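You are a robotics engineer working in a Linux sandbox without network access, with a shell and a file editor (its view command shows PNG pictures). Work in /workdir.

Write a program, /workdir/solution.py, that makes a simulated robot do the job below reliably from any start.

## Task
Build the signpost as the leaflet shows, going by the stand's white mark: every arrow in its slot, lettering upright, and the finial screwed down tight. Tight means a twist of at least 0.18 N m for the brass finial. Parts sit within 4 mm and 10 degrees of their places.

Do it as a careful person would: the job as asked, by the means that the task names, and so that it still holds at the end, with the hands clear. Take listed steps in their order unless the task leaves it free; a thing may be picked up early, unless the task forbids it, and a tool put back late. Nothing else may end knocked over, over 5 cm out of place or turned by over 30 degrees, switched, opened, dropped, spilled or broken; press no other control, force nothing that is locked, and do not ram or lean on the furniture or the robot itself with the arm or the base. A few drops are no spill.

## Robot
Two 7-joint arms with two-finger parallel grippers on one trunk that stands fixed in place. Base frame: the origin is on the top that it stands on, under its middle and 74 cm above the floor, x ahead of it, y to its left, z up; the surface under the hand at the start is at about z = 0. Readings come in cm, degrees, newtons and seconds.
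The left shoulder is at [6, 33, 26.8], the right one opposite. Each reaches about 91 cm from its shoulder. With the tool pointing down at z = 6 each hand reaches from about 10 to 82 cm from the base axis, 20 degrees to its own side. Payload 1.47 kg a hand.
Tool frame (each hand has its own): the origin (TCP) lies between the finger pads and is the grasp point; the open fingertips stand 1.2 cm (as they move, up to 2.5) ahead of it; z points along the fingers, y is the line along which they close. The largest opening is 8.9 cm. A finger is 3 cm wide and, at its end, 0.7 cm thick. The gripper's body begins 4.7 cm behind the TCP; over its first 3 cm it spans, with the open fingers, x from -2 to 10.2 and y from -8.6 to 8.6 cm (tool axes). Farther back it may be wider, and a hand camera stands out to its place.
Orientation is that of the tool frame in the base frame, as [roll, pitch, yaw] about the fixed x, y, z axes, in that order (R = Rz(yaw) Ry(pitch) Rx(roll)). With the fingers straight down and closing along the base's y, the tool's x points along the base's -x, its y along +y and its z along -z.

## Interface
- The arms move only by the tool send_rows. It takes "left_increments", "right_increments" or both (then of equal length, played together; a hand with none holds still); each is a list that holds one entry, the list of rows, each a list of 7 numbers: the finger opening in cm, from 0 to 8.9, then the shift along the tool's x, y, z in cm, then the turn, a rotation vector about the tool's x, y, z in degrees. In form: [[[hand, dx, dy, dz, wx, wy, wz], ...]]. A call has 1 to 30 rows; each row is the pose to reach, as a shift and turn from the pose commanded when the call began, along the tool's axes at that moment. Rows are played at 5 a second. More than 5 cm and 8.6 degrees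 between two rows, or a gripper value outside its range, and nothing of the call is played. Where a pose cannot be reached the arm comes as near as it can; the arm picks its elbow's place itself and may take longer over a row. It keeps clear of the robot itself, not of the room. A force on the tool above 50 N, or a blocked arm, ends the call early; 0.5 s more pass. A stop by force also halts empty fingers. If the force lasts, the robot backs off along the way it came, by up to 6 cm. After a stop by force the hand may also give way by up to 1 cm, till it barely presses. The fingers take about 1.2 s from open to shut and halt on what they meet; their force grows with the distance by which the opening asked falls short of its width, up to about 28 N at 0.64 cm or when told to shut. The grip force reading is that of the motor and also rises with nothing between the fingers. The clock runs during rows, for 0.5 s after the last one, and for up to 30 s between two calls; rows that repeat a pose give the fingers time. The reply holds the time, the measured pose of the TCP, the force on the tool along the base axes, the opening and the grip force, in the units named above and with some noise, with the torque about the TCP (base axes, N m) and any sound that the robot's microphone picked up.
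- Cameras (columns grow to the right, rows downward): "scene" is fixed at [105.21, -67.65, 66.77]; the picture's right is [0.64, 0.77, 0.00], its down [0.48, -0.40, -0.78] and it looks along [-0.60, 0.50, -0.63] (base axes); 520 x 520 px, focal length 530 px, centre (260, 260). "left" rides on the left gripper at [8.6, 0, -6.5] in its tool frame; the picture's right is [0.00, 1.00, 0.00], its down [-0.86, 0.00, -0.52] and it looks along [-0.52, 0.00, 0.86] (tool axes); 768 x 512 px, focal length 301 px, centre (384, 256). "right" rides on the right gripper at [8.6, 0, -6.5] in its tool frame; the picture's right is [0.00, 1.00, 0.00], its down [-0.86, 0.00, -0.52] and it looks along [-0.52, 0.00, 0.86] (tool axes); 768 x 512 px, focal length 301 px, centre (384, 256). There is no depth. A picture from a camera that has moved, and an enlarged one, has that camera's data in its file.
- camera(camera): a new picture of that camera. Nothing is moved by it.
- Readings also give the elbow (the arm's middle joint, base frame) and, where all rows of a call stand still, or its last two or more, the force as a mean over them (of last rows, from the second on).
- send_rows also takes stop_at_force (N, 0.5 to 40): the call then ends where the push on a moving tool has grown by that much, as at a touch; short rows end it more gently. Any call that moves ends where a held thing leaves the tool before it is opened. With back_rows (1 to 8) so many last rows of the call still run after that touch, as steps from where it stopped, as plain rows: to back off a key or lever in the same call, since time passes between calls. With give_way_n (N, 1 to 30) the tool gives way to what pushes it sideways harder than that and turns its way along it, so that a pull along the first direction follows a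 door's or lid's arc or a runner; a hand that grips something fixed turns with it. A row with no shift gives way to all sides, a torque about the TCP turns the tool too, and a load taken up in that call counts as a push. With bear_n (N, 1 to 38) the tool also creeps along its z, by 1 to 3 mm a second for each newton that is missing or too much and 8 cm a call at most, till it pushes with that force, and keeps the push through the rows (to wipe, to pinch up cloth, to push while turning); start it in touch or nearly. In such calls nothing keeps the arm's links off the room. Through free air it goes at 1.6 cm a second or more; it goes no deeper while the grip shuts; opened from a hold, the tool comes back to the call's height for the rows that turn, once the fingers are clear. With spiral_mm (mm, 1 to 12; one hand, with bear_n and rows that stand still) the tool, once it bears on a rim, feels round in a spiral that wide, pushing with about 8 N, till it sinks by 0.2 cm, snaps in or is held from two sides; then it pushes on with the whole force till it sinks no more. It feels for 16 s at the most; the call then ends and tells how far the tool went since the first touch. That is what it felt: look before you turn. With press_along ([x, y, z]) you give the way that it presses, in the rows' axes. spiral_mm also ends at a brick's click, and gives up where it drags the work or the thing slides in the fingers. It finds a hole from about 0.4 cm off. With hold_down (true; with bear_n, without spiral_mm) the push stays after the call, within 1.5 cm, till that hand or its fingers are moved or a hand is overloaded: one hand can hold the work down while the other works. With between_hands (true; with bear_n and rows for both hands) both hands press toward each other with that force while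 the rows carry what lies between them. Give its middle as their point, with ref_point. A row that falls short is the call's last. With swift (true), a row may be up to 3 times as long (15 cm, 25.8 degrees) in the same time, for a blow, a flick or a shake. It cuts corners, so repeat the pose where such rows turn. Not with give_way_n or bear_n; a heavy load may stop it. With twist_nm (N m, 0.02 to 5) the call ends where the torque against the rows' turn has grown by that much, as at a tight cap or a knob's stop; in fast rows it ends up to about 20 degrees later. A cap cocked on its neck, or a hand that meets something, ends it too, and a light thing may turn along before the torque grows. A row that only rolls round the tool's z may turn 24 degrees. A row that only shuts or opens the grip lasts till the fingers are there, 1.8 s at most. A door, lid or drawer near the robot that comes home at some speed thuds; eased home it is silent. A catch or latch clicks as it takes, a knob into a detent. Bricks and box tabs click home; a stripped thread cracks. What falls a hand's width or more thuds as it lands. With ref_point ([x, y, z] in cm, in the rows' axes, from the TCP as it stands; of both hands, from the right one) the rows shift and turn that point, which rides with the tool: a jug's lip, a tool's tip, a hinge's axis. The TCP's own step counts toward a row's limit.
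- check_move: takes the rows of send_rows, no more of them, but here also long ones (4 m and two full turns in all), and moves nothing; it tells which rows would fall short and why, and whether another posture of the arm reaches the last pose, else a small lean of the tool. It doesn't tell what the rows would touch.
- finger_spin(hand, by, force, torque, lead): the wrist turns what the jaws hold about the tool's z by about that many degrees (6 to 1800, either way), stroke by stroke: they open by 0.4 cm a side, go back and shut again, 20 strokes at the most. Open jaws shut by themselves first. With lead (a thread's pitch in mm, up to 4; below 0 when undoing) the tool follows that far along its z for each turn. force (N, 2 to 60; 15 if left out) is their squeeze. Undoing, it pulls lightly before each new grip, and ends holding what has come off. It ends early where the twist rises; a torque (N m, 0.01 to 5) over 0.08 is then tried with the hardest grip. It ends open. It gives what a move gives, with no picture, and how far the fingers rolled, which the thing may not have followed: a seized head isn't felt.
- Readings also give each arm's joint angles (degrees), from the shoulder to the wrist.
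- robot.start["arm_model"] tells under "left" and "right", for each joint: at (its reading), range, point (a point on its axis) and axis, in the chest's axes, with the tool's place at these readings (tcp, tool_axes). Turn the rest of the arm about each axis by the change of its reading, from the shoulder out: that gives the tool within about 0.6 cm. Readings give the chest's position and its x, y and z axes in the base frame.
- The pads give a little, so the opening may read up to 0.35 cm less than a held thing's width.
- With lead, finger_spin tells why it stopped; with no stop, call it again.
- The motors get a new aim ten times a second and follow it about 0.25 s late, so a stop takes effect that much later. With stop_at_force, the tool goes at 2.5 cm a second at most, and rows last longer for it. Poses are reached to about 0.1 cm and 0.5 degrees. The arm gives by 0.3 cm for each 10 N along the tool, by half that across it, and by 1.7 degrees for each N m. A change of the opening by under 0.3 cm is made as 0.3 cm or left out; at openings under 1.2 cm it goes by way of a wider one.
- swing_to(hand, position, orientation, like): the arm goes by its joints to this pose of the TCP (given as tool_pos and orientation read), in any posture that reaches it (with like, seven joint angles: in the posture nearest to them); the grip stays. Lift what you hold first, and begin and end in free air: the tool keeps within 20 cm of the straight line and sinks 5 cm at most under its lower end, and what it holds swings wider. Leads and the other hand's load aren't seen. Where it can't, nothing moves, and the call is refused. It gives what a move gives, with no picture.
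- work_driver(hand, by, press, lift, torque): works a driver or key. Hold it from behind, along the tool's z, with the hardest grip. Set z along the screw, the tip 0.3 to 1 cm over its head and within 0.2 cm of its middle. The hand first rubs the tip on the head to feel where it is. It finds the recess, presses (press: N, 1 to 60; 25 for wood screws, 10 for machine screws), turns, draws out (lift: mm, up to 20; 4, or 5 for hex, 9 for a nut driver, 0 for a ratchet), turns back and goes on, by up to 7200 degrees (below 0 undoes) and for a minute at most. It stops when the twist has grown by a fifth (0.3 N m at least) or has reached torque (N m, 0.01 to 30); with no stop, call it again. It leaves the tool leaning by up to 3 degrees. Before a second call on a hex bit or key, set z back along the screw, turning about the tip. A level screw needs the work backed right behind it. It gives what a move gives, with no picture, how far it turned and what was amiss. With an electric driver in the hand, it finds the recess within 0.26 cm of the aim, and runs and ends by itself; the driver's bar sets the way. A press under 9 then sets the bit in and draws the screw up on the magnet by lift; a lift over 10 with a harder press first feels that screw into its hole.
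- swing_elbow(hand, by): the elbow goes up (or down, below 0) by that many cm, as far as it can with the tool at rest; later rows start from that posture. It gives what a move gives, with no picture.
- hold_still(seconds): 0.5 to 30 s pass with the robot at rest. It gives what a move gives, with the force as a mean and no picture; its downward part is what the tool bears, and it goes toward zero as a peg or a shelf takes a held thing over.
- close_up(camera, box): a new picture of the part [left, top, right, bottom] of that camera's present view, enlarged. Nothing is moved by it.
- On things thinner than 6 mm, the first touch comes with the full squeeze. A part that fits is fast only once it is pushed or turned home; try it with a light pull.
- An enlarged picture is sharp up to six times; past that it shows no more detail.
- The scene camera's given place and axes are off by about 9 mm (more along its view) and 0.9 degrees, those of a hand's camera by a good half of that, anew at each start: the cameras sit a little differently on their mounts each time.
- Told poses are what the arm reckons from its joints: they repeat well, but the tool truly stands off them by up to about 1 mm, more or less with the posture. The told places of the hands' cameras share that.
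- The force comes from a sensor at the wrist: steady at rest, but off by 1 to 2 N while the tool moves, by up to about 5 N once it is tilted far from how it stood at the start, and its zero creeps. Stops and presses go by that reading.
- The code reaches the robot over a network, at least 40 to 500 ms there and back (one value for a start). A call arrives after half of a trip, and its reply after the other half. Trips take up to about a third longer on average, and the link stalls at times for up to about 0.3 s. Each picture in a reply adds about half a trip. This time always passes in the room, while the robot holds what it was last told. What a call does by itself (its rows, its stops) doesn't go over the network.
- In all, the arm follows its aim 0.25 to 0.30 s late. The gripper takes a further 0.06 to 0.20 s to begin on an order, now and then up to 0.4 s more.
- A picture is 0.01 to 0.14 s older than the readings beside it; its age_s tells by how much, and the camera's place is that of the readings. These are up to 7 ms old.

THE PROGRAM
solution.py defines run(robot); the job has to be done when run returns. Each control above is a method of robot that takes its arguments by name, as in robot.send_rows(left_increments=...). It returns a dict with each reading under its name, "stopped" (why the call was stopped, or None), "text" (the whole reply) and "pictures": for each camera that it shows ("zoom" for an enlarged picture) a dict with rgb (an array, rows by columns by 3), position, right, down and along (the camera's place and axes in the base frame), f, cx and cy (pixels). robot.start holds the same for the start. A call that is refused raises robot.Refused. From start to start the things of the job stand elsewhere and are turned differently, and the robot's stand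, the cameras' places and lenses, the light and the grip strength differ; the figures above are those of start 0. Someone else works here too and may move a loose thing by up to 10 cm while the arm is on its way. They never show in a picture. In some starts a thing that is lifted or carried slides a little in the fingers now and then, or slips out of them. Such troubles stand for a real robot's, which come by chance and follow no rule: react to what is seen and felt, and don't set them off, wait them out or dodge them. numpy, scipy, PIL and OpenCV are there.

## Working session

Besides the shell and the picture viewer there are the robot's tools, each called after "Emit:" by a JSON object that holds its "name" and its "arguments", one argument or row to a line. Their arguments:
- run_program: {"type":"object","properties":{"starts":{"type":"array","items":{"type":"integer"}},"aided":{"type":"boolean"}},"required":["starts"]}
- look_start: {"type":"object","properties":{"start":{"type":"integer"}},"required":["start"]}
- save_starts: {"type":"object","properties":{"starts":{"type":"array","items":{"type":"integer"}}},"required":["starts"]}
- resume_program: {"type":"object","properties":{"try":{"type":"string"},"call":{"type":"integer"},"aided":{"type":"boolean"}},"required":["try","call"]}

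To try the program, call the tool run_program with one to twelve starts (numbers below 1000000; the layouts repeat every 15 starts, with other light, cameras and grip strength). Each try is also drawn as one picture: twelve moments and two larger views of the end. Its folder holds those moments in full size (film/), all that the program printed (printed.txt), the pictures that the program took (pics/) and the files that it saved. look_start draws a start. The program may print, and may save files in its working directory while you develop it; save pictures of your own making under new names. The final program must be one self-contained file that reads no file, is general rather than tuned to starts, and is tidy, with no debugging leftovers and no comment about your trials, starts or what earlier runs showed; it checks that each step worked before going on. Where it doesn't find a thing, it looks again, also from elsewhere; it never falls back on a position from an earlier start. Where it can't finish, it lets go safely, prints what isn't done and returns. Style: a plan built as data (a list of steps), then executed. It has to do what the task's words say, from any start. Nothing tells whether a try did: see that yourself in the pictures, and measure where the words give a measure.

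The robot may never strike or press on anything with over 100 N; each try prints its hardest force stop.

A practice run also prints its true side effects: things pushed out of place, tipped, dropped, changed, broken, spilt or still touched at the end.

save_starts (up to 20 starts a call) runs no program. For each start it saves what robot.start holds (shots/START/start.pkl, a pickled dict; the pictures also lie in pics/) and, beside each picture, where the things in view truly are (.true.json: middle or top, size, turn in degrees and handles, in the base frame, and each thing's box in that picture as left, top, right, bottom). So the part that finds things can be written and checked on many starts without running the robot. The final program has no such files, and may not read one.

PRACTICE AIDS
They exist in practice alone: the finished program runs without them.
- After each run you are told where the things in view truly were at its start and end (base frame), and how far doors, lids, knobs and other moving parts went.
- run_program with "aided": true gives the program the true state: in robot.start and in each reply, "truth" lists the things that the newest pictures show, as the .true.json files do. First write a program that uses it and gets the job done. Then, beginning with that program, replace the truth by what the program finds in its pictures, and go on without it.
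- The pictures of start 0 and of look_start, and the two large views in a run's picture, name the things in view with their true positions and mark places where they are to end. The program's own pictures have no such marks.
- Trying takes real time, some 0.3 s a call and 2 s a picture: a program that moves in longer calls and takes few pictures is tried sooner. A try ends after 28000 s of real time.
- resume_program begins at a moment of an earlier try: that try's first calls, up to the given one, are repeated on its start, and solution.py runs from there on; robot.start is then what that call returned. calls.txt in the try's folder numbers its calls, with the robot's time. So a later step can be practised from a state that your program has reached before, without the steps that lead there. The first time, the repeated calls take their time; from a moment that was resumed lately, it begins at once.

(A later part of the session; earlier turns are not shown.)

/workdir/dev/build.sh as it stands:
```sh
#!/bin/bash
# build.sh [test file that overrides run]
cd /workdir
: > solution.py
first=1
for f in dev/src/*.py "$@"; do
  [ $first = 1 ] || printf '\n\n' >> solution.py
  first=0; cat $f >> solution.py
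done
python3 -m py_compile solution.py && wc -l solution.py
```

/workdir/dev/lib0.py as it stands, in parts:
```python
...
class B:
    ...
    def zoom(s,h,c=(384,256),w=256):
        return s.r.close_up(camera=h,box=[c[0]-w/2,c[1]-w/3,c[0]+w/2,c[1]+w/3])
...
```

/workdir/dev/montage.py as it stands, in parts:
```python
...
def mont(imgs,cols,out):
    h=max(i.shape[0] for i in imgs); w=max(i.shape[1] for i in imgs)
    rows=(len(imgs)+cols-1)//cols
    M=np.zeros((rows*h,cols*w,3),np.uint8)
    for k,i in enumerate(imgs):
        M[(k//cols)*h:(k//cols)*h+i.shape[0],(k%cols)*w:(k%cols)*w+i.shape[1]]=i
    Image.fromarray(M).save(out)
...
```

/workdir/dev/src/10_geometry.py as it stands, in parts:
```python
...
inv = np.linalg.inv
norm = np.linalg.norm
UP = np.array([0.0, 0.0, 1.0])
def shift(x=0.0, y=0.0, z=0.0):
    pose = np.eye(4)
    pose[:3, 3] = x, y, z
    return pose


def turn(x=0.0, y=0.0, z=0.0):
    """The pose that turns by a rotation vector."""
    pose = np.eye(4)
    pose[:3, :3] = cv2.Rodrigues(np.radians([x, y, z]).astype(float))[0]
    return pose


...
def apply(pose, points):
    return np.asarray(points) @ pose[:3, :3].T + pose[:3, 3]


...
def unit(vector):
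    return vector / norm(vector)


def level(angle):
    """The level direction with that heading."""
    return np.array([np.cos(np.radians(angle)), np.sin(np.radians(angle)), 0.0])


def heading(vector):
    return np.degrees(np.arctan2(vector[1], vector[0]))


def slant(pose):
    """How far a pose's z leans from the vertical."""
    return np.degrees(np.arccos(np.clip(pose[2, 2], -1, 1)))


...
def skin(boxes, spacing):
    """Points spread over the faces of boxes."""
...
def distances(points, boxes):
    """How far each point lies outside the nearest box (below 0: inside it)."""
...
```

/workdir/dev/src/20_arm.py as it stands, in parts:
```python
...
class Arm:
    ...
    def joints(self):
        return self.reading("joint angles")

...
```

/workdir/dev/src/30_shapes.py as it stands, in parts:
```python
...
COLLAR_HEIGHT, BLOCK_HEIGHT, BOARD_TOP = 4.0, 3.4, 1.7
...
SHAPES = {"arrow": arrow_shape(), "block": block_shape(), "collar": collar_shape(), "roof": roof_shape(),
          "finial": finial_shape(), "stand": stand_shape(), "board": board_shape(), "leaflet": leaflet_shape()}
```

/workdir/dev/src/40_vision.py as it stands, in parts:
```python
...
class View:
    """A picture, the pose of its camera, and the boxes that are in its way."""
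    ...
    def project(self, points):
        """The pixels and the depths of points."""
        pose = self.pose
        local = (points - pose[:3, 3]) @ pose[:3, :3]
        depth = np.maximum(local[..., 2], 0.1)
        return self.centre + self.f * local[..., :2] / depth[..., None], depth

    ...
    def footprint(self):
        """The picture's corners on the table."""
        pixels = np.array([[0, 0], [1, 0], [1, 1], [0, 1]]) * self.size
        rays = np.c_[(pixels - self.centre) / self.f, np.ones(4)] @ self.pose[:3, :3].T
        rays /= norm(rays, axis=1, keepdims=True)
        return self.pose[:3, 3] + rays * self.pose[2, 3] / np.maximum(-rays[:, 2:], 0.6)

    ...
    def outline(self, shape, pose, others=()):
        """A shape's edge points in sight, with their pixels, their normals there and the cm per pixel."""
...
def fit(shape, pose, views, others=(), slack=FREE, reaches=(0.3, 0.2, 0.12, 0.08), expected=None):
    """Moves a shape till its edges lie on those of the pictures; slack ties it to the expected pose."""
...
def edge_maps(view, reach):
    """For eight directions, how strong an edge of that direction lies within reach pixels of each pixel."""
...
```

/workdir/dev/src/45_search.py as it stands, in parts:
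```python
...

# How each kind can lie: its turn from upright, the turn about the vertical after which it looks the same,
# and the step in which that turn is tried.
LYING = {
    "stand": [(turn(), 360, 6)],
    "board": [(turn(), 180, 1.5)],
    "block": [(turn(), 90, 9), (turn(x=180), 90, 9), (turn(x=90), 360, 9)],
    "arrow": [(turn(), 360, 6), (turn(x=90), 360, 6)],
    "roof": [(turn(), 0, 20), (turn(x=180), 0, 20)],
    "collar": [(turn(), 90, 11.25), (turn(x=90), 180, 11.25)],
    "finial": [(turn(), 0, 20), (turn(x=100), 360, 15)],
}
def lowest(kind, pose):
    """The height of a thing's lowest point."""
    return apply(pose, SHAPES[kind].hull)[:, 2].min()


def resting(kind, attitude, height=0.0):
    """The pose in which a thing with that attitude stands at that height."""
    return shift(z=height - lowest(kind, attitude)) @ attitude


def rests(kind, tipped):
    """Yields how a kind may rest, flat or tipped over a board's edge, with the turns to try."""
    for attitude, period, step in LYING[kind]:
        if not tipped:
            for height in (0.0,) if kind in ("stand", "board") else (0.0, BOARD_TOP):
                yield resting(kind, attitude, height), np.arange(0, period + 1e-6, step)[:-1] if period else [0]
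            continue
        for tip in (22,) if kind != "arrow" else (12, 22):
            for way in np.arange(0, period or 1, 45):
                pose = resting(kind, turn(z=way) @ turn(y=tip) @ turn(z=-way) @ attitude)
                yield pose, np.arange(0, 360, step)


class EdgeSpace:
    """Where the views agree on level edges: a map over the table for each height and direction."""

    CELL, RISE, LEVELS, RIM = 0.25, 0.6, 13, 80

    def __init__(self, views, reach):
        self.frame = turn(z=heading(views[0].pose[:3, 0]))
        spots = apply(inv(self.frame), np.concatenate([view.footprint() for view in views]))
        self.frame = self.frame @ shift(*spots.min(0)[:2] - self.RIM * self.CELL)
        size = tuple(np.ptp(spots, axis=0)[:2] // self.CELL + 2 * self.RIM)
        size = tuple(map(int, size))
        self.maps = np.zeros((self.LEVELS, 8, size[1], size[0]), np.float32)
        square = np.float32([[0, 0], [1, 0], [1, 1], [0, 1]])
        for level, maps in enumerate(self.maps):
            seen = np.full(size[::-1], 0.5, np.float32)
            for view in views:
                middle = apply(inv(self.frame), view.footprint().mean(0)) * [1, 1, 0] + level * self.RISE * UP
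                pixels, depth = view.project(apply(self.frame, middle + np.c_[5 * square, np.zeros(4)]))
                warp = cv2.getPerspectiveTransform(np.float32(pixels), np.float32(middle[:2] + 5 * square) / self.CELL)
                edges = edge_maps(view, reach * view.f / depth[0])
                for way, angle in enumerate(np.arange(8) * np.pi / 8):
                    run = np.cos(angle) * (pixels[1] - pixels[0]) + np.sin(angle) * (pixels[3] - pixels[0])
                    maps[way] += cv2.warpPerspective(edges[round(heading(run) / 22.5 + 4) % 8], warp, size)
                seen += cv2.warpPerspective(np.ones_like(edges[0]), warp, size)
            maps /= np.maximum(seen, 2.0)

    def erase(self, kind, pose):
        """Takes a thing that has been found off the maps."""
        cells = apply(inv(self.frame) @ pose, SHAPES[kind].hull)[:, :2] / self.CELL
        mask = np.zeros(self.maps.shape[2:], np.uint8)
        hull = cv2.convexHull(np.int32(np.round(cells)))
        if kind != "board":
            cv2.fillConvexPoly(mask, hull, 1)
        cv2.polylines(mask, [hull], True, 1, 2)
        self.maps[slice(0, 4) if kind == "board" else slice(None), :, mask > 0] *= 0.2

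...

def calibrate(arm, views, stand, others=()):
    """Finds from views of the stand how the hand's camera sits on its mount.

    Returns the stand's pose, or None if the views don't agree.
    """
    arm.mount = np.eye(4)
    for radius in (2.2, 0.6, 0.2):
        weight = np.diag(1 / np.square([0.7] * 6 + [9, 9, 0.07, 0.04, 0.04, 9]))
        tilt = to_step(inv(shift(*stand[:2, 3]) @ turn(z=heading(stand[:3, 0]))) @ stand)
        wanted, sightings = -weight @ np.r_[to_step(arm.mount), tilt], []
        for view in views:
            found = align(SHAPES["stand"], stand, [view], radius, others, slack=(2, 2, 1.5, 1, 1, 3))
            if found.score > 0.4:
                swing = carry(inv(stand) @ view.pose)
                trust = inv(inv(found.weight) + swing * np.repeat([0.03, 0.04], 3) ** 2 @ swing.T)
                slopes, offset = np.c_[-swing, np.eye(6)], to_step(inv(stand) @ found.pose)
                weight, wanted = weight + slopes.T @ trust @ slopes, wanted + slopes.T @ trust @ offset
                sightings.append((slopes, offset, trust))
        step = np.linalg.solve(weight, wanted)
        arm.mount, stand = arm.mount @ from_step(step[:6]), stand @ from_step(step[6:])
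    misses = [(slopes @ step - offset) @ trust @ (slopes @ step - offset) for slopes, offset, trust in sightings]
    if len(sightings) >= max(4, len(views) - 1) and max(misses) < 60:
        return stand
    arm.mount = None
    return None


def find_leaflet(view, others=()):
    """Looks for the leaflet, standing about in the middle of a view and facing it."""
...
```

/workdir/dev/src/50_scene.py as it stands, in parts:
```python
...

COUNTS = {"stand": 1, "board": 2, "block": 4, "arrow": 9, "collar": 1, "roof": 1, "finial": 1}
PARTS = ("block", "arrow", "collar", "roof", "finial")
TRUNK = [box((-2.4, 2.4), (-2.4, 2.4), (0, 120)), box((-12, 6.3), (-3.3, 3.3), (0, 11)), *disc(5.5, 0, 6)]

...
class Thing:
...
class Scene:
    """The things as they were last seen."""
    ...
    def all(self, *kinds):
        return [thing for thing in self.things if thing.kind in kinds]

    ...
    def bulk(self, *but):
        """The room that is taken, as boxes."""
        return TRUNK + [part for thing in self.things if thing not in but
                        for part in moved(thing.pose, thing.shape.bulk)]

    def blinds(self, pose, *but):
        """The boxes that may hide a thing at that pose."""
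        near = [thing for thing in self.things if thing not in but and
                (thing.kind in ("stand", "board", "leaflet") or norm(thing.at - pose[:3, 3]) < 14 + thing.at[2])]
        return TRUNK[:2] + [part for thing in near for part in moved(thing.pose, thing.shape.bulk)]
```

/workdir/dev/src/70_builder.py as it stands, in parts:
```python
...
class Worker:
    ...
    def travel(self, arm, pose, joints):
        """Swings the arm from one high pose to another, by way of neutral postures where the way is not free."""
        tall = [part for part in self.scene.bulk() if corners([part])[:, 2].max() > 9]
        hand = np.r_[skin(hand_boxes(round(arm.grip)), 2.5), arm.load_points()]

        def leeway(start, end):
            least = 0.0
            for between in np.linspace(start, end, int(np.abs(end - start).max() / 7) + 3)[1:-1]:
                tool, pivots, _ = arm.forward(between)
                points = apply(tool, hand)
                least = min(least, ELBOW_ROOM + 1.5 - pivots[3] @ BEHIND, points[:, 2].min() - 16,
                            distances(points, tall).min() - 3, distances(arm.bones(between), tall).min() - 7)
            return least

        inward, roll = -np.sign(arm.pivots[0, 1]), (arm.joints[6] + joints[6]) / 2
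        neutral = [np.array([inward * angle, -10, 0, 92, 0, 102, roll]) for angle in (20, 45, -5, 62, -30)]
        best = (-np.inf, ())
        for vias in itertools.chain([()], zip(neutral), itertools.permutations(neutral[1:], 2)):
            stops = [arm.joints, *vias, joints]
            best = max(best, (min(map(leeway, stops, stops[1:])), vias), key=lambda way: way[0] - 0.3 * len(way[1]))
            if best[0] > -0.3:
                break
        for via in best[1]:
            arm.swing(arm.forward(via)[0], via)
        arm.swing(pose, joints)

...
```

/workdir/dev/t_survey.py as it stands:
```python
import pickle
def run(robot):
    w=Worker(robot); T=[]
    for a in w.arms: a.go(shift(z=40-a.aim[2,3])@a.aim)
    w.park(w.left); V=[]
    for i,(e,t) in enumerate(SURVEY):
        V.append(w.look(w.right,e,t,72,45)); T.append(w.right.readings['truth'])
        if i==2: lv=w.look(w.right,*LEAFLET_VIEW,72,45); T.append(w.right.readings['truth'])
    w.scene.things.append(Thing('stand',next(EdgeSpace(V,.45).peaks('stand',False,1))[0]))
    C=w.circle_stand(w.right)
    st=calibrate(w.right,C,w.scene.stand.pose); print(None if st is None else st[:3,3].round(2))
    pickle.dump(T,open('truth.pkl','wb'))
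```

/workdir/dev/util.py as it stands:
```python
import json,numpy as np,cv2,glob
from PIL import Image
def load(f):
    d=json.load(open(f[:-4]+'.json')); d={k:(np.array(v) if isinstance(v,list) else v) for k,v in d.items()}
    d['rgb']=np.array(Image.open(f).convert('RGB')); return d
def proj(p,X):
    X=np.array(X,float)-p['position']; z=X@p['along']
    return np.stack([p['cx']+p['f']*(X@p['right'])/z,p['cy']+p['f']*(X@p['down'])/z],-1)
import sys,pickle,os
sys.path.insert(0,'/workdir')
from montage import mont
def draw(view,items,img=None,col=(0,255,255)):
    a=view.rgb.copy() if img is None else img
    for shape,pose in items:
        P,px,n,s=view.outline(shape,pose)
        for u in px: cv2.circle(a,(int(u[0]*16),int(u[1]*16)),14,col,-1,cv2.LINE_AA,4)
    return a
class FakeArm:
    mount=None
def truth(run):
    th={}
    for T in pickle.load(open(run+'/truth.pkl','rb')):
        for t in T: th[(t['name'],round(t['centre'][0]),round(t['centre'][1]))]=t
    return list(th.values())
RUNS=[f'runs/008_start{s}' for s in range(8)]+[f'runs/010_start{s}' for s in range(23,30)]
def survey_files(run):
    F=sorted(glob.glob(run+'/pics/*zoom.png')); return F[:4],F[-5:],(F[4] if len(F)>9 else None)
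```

```bash
cd /workdir && python3 - <<'EOF'
p='dev/src/70_builder.py'; s=open(p).read()
s=s.replace("""        inward, roll = -np.sign(arm.pivots[0, 1]), (arm.joints[6] + joints[6]) / 2
        neutral = [np.array([inward * angle, -10,""","""        roll = (arm.joints[6] + joints[6]) / 2
        neutral = [np.array([angle, -10,""")
open(p,'w').write(s)

p='dev/src/45_search.py'; s=open(p).read()
i=s.index('def rests('); j=s.index('class EdgeSpace')
s=s[:i]+'''def rests(kind, attitude, period, step, tipped):
    """Yields how a thing may rest: its pose, the turns to try, and how far outside a board it may then be."""
    yaws = np.arange(0, period or 1, step)
    yield resting(kind, attitude), yaws, (0.5, np.inf)
    if kind in PARTS:
        yield resting(kind, attitude, BOARD_TOP), yaws, (-np.inf, 0.8)
    for tip, way in itertools.product((12, 23) if tipped else (), np.arange(0, period or 1, 45)):
        tipping = turn(z=way) @ turn(y=tip) @ turn(z=-way)
        yield resting(kind, tipping @ attitude), np.arange(0, 360, step), (-1.0, 5.0)


'''+s[j:]
s=s.replace('''# How each kind can lie''','''PARTS = ("block", "arrow", "roof", "collar", "finial")
# How each kind can lie''')
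s=s.replace('''        square = np.float32''','''        self.boards = np.ones(size[::-1], np.uint8)
        square = np.float32''')
i=s.index('    def erase('); j=s.index('def calibrate')
s=s[:i]+'''    def shadow(self, kind, pose):
        """The cells under a thing."""
        cells = apply(inv(self.frame) @ pose, SHAPES[kind].hull)[:, :2] / self.CELL
        return cv2.convexHull(np.int32(np.round(cells)))

    def erase(self, kind, pose):
        """Takes a thing that has been found off the maps."""
        mask, shadow = np.zeros_like(self.boards), self.shadow(kind, pose)
        cv2.polylines(mask, [shadow], True, 1, 2)
        if kind == "board":
            cv2.fillConvexPoly(self.boards, shadow, 0)
        else:
            cv2.fillConvexPoly(mask, shadow, 1)
        self.maps[slice(0, 4) if kind == "board" else slice(None), :, mask > 0] *= 0.3

    def peaks(self, kind, lying, tipped, count):
        """Yields the poses at which the outline of a thing that lies so meets the edges best."""
        rim, (rows, columns) = self.RIM, np.array(self.boards.shape) - 2 * self.RIM
        outside = cv2.distanceTransform(self.boards, cv2.DIST_L2, 5)
        outside = (outside - cv2.distanceTransform(1 - self.boards, cv2.DIST_L2, 5))[rim:-rim, rim:-rim] * self.CELL
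        best, which, poses = np.zeros((rows, columns), np.float32), np.zeros((rows, columns), np.int32), []
        for rest, yaws, (least, most) in rests(kind, *lying, tipped):
            allowed = np.float32((outside >= least) & (outside <= most))
            points, tangents = SHAPES[kind].outline(apply(inv(rest), 300 * UP))
            points, tangents = apply(rest, points), tangents @ rest[:3, :3].T
            keep = np.flatnonzero((abs(tangents[:, 2]) < 0.8) & (points[:, 2] < (self.LEVELS - 0.5) * self.RISE))
            keep = keep[np.linspace(0, len(keep) - 1, min(len(keep), 64)).astype(int)]
            for yaw in yaws:
                cells = np.round(apply(turn(z=yaw), points[keep]) / [self.CELL, self.CELL, self.RISE]).astype(int)
                ways = np.round((heading(tangents[keep].T) + yaw) / 22.5).astype(int) % 8
                score = np.zeros_like(best)
                for (x, y, layer), way in zip(cells + [rim, rim, 0], ways):
                    score += self.maps[layer, way, y:y + rows, x:x + columns]
                score *= allowed / len(keep)
                which[score > best] = len(poses)
                np.maximum(best, score, out=best)
                poses.append(turn(z=yaw) @ rest)
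        for _ in range(count):
            y, x = np.unravel_index(np.argmax(best), best.shape)
            if best[y, x] < 0.12:
                return
            pose = self.frame @ shift((x + rim) * self.CELL, (y + rim) * self.CELL) @ poses[which[y, x]]
            yield pose
            cv2.fillConvexPoly(best, self.shadow(kind, pose) - rim, 0)


def refine(kind, pose, views, others):
    """Fits a thing from a rough pose, and from those that are easily taken for it."""
    shape, starts = SHAPES[kind], [pose]
    if kind not in PARTS:
        return fit(shape, pose, views, others, slack=(2, 2, 0.05, 0.05, 0.05, 4), reaches=(0.6, 0.4, 0.3, 0.2))
    if kind == "arrow":
        starts = [pose @ shift(slide) @ turn(z=flip) for slide in (0, -1.1, 1.1) for flip in (0, 180)]
    if kind in ("roof", "finial"):
        starts = [shift(z=rise) @ pose for rise in (0, -0.5, 0.5)]
    fits = [fit(shape, start, views, others, (1, 1, 1, 15, 15, 15), (0.4, 0.3, 0.2, 0.12)) for start in starts]
    return laid_flat(kind, max(fits, key=lambda found: found.score), views, others)


def laid_flat(kind, found, views, others):
    """The fit of a part that lies flat on the table or a board, if the pictures bear that out as well."""
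    axis = np.argmax(np.abs(found.pose[2, :3]))
    if kind == "finial" and axis < 2 or abs(found.pose[2, axis]) < 0.97:
        return found
    lean = np.cross(found.pose[:3, axis] * np.sign(found.pose[2, axis]), UP)
    pose = shift(*found.pose[:3, 3]) @ turn(*np.degrees(lean) * (1 + lean @ lean / 6))
    pose[:3, :3] = pose[:3, :3] @ found.pose[:3, :3]
    pose = resting(kind, pose, BOARD_TOP * (lowest(kind, pose) > BOARD_TOP / 2))
    slack = np.r_[[1.0] * 3, [0.15] * 3]
    slack[[axis, axis + 3]] = 0.05, 10
    flat = fit(SHAPES[kind], pose, views, others, slack, (0.3, 0.2, 0.12))
    return flat if flat.score > found.score - 0.04 else found


'''+s[j:]
s=s.replace("for level, maps in enumerate","for layer, maps in enumerate").replace("+ level * self.RISE * UP","+ layer * self.RISE * UP")
open(p,'w').write(s)

p='dev/src/50_scene.py'; s=open(p).read()
s=s.replace('''COUNTS = {"stand": 1, "board": 2, "block": 4, "arrow": 9, "collar": 1, "roof": 1, "finial": 1}
PARTS = ("block", "arrow", "collar", "roof", "finial")
''','''COUNTS = {"board": 2, "block": 4, "arrow": 9, "roof": 1, "collar": 1, "finial": 1}
''')
s+='''
    def lacking(self, kind):
        return COUNTS[kind] - len(self.all(kind))

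    def fits_in(self, kind, pose):
        """Whether a thing could be there, with all the others where they are."""
        inner = apply(pose, 0.7 * SHAPES[kind].hull)
        inner = np.r_[inner, (inner + pose[:3, 3]) / 2, [pose[:3, 3]]]
        return inner[:, 2].min() > -0.1 and distances(inner, self.bulk()).min() > -0.1

    def discover(self, views):
        """Searches the views for the things that are lacking, the plainly lying ones first."""
        space = EdgeSpace(views, 0.3)
        for thing in self.things:
            if thing.seat is None:
                space.erase(thing.kind, thing.pose)
        rounds = [(["board"], 1, False, 0.45), (["block", "arrow"], 1, False, 0.72), (PARTS, 1, False, 0.75),
                  (PARTS, None, True, 0.5)]
        for kinds, ways, tipped, enough in rounds:
            candidates = [(kind, refine(kind, pose, views, self.blinds(pose)))
                          for kind in kinds if self.lacking(kind) for lying in LYING[kind][:ways]
                          for pose in space.peaks(kind, lying, tipped, self.lacking(kind) + 2)]
            for kind, found in sorted(candidates, key=lambda candidate: -candidate[1].score):
                ok = found.score > enough and self.lacking(kind) and self.fits_in(kind, found.pose)
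                if DEBUG: DEBUG.append((enough, kind, found, ok, self.lacking(kind) and self.fits_in(kind, found.pose)))
                if ok:
                    self.things.append(Thing(kind, found.pose))
                    space.erase(kind, found.pose)
DEBUG=[]
'''
open(p,'w').write(s)
EOF
sed -i "s/next(EdgeSpace(V,.45).peaks('stand',False,1))\[0\]/next(EdgeSpace(V,.45).peaks('stand',LYING['stand'][0],False,1))/" dev/t_survey.py
cat >> dev/util.py <<'EOF'
RUNS.append('runs/012_start32')
def survey_files(run):
    F=sorted(glob.glob(run+'/pics/*zoom.png'))
    if len(F)>=12: return F[:3]+F[4:7],F[7:12],F[3]
    return F[:4],F[-5:],(F[4] if len(F)>9 else None)
EOF
cat > dev/e9.py <<'EOF'
from ba2 import *
import time,solution
for run in [RUNS[int(i)] if i.isdigit() else i for i in sys.argv[1:]]:
    A,B,Lf=survey_files(run); arm=FakeArm(); th=truth(run) if os.path.exists(run+'/truth.pkl') else []
    sv=[View(load(f),arm) for f in A]; cv=[View(load(f),arm) for f in B]; t0=time.time()
    st=calibrate(arm,cv,next(EdgeSpace(sv,.45).peaks('stand',LYING['stand'][0],False,1)))
    sc=Scene(); sc.things.append(Thing('stand',st))
    if Lf: sc.things.append(Thing('leaflet',find_leaflet(View(load(Lf),arm)).pose))
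    else:
        t=[t for t in th if 'leaflet' in t['name']]
        sc.things.append(Thing('leaflet',shift(*t[0]['centre'][:2])@turn(z=t[0]['yaw']-90) if t else shift(38,-56)@turn(z=45)))
    solution.DEBUG[:]=[0]; sc.discover(sv); line=''; rej={}
    for en,kind,r,ok,poss in solution.DEBUG[1:]:
        if kind=='board': continue
        T=[t for t in th if kind in t['name']]; t=min(T,key=lambda t:norm(t['centre']-r.pose[:3,3])) if T else None; d=norm(t['centre']-r.pose[:3,3]) if T else 99
        if ok:
            bad=d>.25 or (kind=='arrow' and abs((heading(r.pose[:3,0])-t['yaw']+180)%360-180)>5)
            tl=np.degrees(np.arccos(abs(r.pose[2,:3]).max()))
            if bad or r.score<.75 or tl>1 or slant(r.pose)>5: line+=f" {kind}{'!' if bad else ''}:{r.score:.2f}"+(f"(d{d:.1f})" if bad else '')+(f"/{slant(r.pose):.0f}deg" if slant(r.pose)>1 else '')
        elif poss and d>2: rej[kind]=max(rej.get(kind,0),round(r.score,2))
    print(run[5:],f'{time.time()-t0:.0f}s',line,'| lack',{k:sc.lacking(k) for k in COUNTS if sc.lacking(k)},'rej',rej)
    pickle.dump((sc,arm.mount),open(f'dev/scenes/{run[5:]}.pkl','wb'))
EOF
mkdir -p dev/scenes; dev/build.sh; cat > dev/det.sh <<'EOF'
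cd /workdir; export OMP_NUM_THREADS=1 OPENBLAS_NUM_THREADS=1
(python3 dev/e9.py 0 1 2 3 4 5 6 7 > /tmp/a.txt 2>&1 & python3 dev/e9.py 8 9 10 11 12 13 14 15 > /tmp/b.txt 2>&1; wait); cat /tmp/a.txt /tmp/b.txt
EOF
bash dev/det.sh
```

```text
1021 solution.py
008_start0 17s  arrow:0.81/2deg arrow:0.76/4deg arrow!:0.75(d1.2)/2deg arrow:0.73 arrow:0.87/90deg finial!:0.73(d99.0)/85deg roof:0.71 block:0.71 block:0.67 arrow:0.60/5deg | lack {} rej {'arrow': 0.47, 'finial': 0.44, 'roof': 0.37, 'block': 0.2}
008_start1 8s  arrow:0.84/2deg finial:0.72 | lack {} rej {}
008_start2 17s  arrow!:0.93(d0.3) arrow!:0.84(d0.3)/2deg arrow!:0.82(d0.3) block:0.81/27deg finial!:0.72(d99.0)/82deg | lack {'arrow': 4} rej {'arrow': 0.45, 'block': 0.44, 'finial': 0.61}
008_start3 14s  arrow:0.84/5deg arrow:0.83/2deg arrow:0.80/4deg arrow:0.81/90deg arrow!:0.51(d4.8)/110deg | lack {'finial': 1} rej {'arrow': 0.34, 'finial': 0.49}
008_start4 12s  arrow!:0.84(d0.3) arrow!:0.77(d0.4)/5deg finial!:0.81(d99.0)/19deg | lack {'arrow': 2} rej {'arrow': 0.48}
008_start5 7s  arrow:0.86/2deg arrow:0.83/2deg finial!:0.71(d99.0)/26deg | lack {} rej {'finial': 0.61}
008_start6 8s  arrow!:0.78(d0.6)/9deg finial!:0.73(d99.0)/20deg | lack {} rej {'finial': 0.73}
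008_start7 14s  arrow:0.85/3deg arrow:0.71/69deg | lack {'finial': 1} rej {'finial': 0.59}
010_start23 10s  arrow:0.89/2deg finial:0.87/83deg roof:0.85/31deg | lack {} rej {'finial': 0.35}
010_start24 14s  arrow!:0.72(d1.1)/7deg finial!:0.83(d99.0)/85deg arrow!:0.71(d1.2)/22deg | lack {} rej {'arrow': 0.47}
010_start25 14s  finial!:0.79(d99.0) roof:0.90/20deg arrow!:0.81(d3.9)/21deg | lack {} rej {'arrow': 0.63, 'roof': 0.32}
010_start26 14s  arrow:0.88/1deg arrow:0.79/3deg arrow:0.84/90deg arrow!:0.71(d0.3)/18deg finial:0.69/84deg | lack {} rej {'finial': 0.57, 'arrow': 0.28}
010_start27 9s  arrow:0.83/4deg finial!:0.76(d99.0)/81deg | lack {} rej {'finial': 0.46}
010_start28 13s  finial!:0.83(d99.0) arrow:0.87/20deg arrow!:0.54(d19.7)/27deg | lack {} rej {'arrow': 0.34}
010_start29 14s  arrow:0.87/2deg arrow:0.79/3deg arrow:0.75 arrow:0.74/17deg arrow!:0.73(d0.3) finial!:0.81(d99.0)/84deg | lack {'arrow': 1} rej {'finial': 0.64, 'arrow': 0.41}
012_start32 29s  block:0.74 arrow:0.74 arrow:0.83/90deg block:0.77/27deg block:0.71 block:0.70 finial!:0.64(d99.0)/83deg arrow!:0.55(d9.6)/7deg | lack {'arrow': 1} rej {'arrow': 0.55, 'block': 0.34, 'finial': 0.51}
```

```bash
cd /workdir && cat > dev/ov.py <<'EOF'
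"""ov.py run [view indices]: overlay of saved scene"""
from ba2 import *
run=sys.argv[1]; sc,m=pickle.load(open(f'dev/scenes/{run}.pkl','rb')); arm=FakeArm(); arm.mount=m
A,B,_=survey_files('runs/'+run); ims=[]
for i in sys.argv[2:]:
    v=View(load((A+B)[int(i)]),arm); ims.append(draw(v,[(t.shape,t.pose) for t in sc.things if t.kind in PARTS]))
mont(ims,2,'dev/a.png')
EOF
python3 dev/ov.py 012_start32 0 2 3 5
```

```text
(no output)
```

View /workdir/dev/a.png

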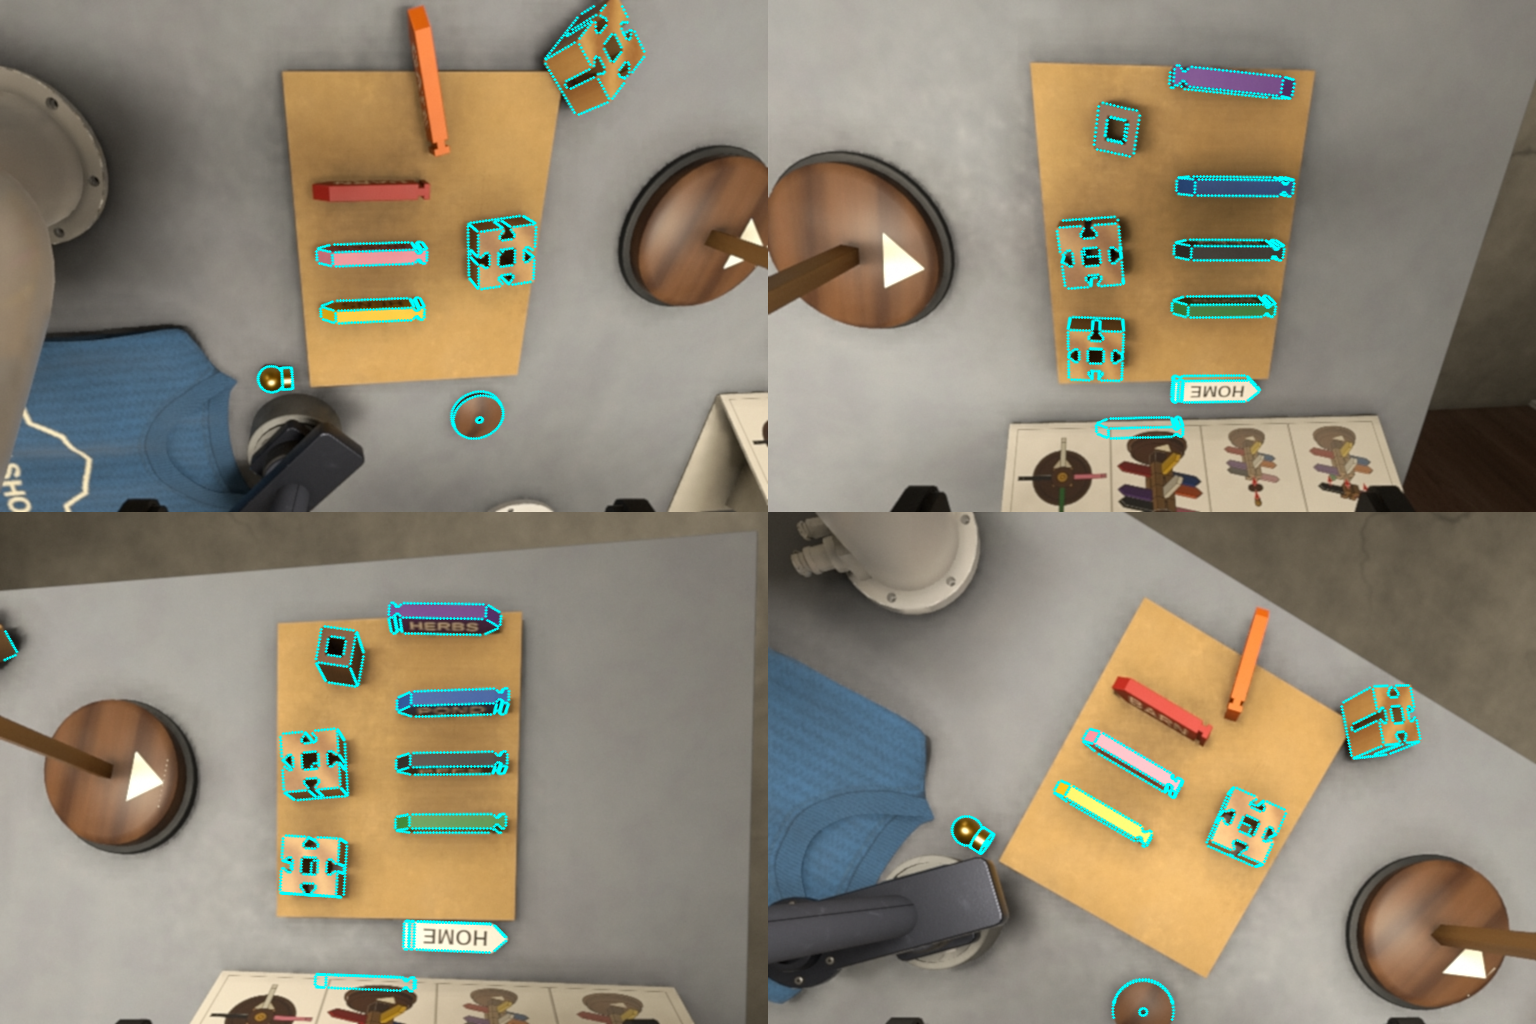

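```bash
cd /workdir && python3 - <<'EOF'
p='dev/src/45_search.py'; s=open(p).read()
s=s.replace("(turn(x=100), 360, 15)","(turn(y=84), 360, 15)")
i=s.index('class EdgeSpace'); j=s.index('    def peaks(')
s=s[:i]+'''def unexplained(view, boards, solids):
    """A mask of the pixels that show neither one of the solids nor the edge of a board."""
    mask = np.ones(view.size[::-1], np.float32)
    for part in [*solids, *view.blinds]:
        pixels, depth = view.project(skin([part], 8.0))
        if (depth > 1).any():
            shadow = cv2.convexHull(np.int32(pixels[depth > 1]))
            cv2.polylines(cv2.fillConvexPoly(mask, shadow, 0), [shadow], True, 0, 4)
    for pose in boards:
        _, pixels, normals, scale = view.outline(SHAPES["board"], pose)
        for pixel, run in zip(pixels, normals[:, ::-1] * [0.5, -0.5] / scale[:, None]):
            cv2.line(mask, np.int32(pixel - run), np.int32(pixel + run), 0, 5)
    return mask


class EdgeSpace:
    """Where the views agree on level edges of unknown things: a map for each height and direction."""

    CELL, RISE, LAYERS, RIM = 0.25, 0.6, 13, 72

    def __init__(self, views, reach, boards=(), solids=()):
        self.frame = turn(z=heading(views[0].pose[:3, 0]))
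        spots = apply(inv(self.frame), np.concatenate([view.footprint() for view in views]))
        self.frame = self.frame @ shift(*spots.min(0)[:2] - self.RIM * self.CELL)
        size = tuple(int(side / self.CELL) + 2 * self.RIM for side in np.ptp(spots, axis=0)[:2])
        self.maps = np.zeros((self.LAYERS, 8, size[1], size[0]), np.float32)
        seen = np.full((self.LAYERS, size[1], size[0]), 0.5, np.float32)
        patch = np.array([[0, 0, 0], [5, 0, 0], [5, 5, 0], [0, 5, 0]])
        for view in views:
            spots = patch + apply(inv(self.frame), view.footprint().mean(0)) * [1, 1, 0]
            mask = unexplained(view, boards, solids)
            edges = edge_maps(view, reach * view.f / view.project(apply(self.frame, spots[0]))[1]) * mask
            for layer, maps in enumerate(self.maps):
                pixels = view.project(apply(self.frame, spots + layer * self.RISE * UP))[0]
                warp = cv2.getPerspectiveTransform(np.float32(pixels), np.float32(spots[:, :2] / self.CELL))
                for way in range(8):
                    run = level(22.5 * way)[:2] @ (pixels[[1, 3]] - pixels[0])
                    maps[way] += cv2.warpPerspective(edges[round(heading(run) / 22.5 + 4) % 8], warp, size)
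                seen[layer] += cv2.warpPerspective(mask, warp, size)
        self.maps /= np.maximum(seen, 2.0)[:, None]
        table = np.ones(size[::-1], np.uint8)
        for pose in boards:
            cv2.fillConvexPoly(table, self.shadow("board", pose), 0)
        outside = cv2.distanceTransform(table, cv2.DIST_L2, 5) - cv2.distanceTransform(1 - table, cv2.DIST_L2, 5)
        self.outside = outside[self.RIM:-self.RIM, self.RIM:-self.RIM] * self.CELL

    def shadow(self, kind, pose):
        """The cells under a thing."""
        cells = apply(inv(self.frame) @ pose, SHAPES[kind].hull)[:, :2] / self.CELL
        return cv2.convexHull(np.int32(np.round(cells)))

'''+s[j:]
s=s.replace('''        rim, (rows, columns) = self.RIM, np.array(self.boards.shape) - 2 * self.RIM
        outside = cv2.distanceTransform(self.boards, cv2.DIST_L2, 5)
        outside = (outside - cv2.distanceTransform(1 - self.boards, cv2.DIST_L2, 5))[rim:-rim, rim:-rim] * self.CELL
''','''        rim, (rows, columns) = self.RIM, self.outside.shape
''').replace("(outside >= least) & (outside <= most)","(self.outside >= least) & (self.outside <= most)").replace("self.LEVELS","self.LAYERS")
s=s.replace('''    if kind == "finial" and axis < 2 or abs(found.pose[2, axis]) < 0.97:
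        return found
    lean = np.cross(found.pose[:3, axis] * np.sign(found.pose[2, axis]), UP)
    pose = shift(*found.pose[:3, 3]) @ turn(*np.degrees(lean) * (1 + lean @ lean / 6))
''','''    lean = np.cross(found.pose[:3, axis] * np.sign(found.pose[2, axis]), UP)
    angle = np.degrees(np.arcsin(min(norm(lean), 1.0)))
    if (axis < 2 if kind == "finial" else angle > 16):
        return found
    pose = shift(*found.pose[:3, 3]) @ turn(*unit(lean + 1e-12) * angle)
''').replace("flat.score > found.score - 0.04 else","flat.score > found.score - (0.15 if angle < 8 else 0.04) else")
open(p,'w').write(s)

p='dev/src/50_scene.py'; s=open(p).read()
i=s.index('    def discover(')
s=s[:i]+'''    def space(self, views, reach):
        boards = self.all("board")
        return EdgeSpace(views, reach, [board.pose for board in boards], self.bulk(*boards))

    def discover(self, views):
        """Searches the views for the things that are lacking, the plainly lying ones first."""
        for kinds, ways, tipped, enough in SEARCHES:
            kinds = [kind for kind in kinds if self.lacking(kind)]
            space = self.space(views, 0.3) if kinds else None
            candidates = [(kind, refine(kind, pose, views, self.blinds(pose)))
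                          for kind in kinds for lying in LYING[kind][:ways]
                          for pose in space.peaks(kind, lying, tipped, self.lacking(kind) + 2)]
            for kind, found in sorted(candidates, key=lambda candidate: -candidate[1].score):
                ok = found.score > enough and self.lacking(kind) and self.fits_in(kind, found.pose)
                if DEBUG: DEBUG.append((enough, kind, found, ok, self.lacking(kind) and self.fits_in(kind, found.pose)))
                if ok:
                    self.things.append(Thing(kind, found.pose))
DEBUG=[]
'''
s=s.replace('''TRUNK =''','''# The rounds of a search: which kinds, how many of their ways to lie, whether tipped too, and the score asked.
SEARCHES = [(["board"], 1, False, 0.45), (PARTS[:4], 1, False, 0.68), (PARTS, 3, False, 0.68),
            (PARTS, 3, True, 0.62), (PARTS, 3, True, 0.52)]
TRUNK =''')
open(p,'w').write(s)
EOF
dev/build.sh; bash dev/det.sh
```

```text
1031 solution.py
008_start0 26s  arrow!:0.75(d1.2)/2deg arrow:0.73 block:0.71 roof:0.71 arrow:0.87/90deg finial!:0.73(d99.0)/83deg block:0.67 arrow:0.66 arrow:0.56 | lack {} rej {'arrow': 0.66, 'block': 0.45}
008_start1 10s  arrow!:0.77(d22.7)/64deg finial:0.72 | lack {} rej {'arrow': 0.31}
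008_start2 26s  block:0.75 arrow:0.79/90deg finial!:0.71(d99.0)/83deg block:0.81/27deg | lack {'arrow': 3} rej {'arrow': 0.49, 'block': 0.5}
008_start3 22s  arrow:0.75 arrow:0.81/90deg finial:0.80/85deg | lack {'arrow': 2} rej {'arrow': 0.48}
008_start4 22s  arrow!:0.71(d0.5) finial!:0.84(d99.0)/84deg arrow!:0.68(d0.5) arrow!:0.66(d0.2) arrow!:0.53(d9.2)/21deg | lack {} rej {'arrow': 0.53}
008_start5 8s  finial!:0.70(d99.0)/27deg | lack {} rej {}
008_start6 8s  arrow!:0.78(d0.6)/9deg finial!:0.73(d99.0)/20deg | lack {} rej {}
008_start7 8s  arrow:0.85/90deg finial!:0.84(d99.0)/85deg | lack {} rej {'arrow': 0.38}
010_start23 11s  finial:0.87/82deg roof:0.85/31deg | lack {} rej {'roof': 0.34}
010_start24 16s  finial!:0.83(d99.0)/84deg arrow:0.88/21deg | lack {} rej {'arrow': 0.48}
010_start25 16s  roof:0.69/11deg finial!:0.79(d99.0) arrow:0.91/21deg | lack {} rej {'arrow': 0.36}
010_start26 16s  arrow:0.75 arrow:0.84/90deg finial!:0.74(d0.3)/82deg arrow!:0.71(d0.3)/18deg | lack {} rej {'arrow': 0.37}
010_start27 9s  arrow:0.74 finial!:0.76(d99.0)/81deg | lack {} rej {}
010_start28 17s  finial!:0.83(d99.0) arrow:0.87/20deg arrow!:0.63(d0.4) | lack {} rej {'arrow': 0.35}
010_start29 16s  arrow:0.75 arrow:0.74 arrow!:0.72(d0.2) finial!:0.80(d99.0)/84deg arrow:0.86/20deg | lack {} rej {'arrow': 0.34}
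012_start32 42s  block:0.74 arrow:0.74 arrow:0.72 block:0.71 block:0.70 arrow:0.83/90deg block:0.77/27deg finial!:0.54(d99.0) | lack {'arrow': 1} rej {'arrow': 0.55, 'block': 0.36, 'finial': 0.64}
```

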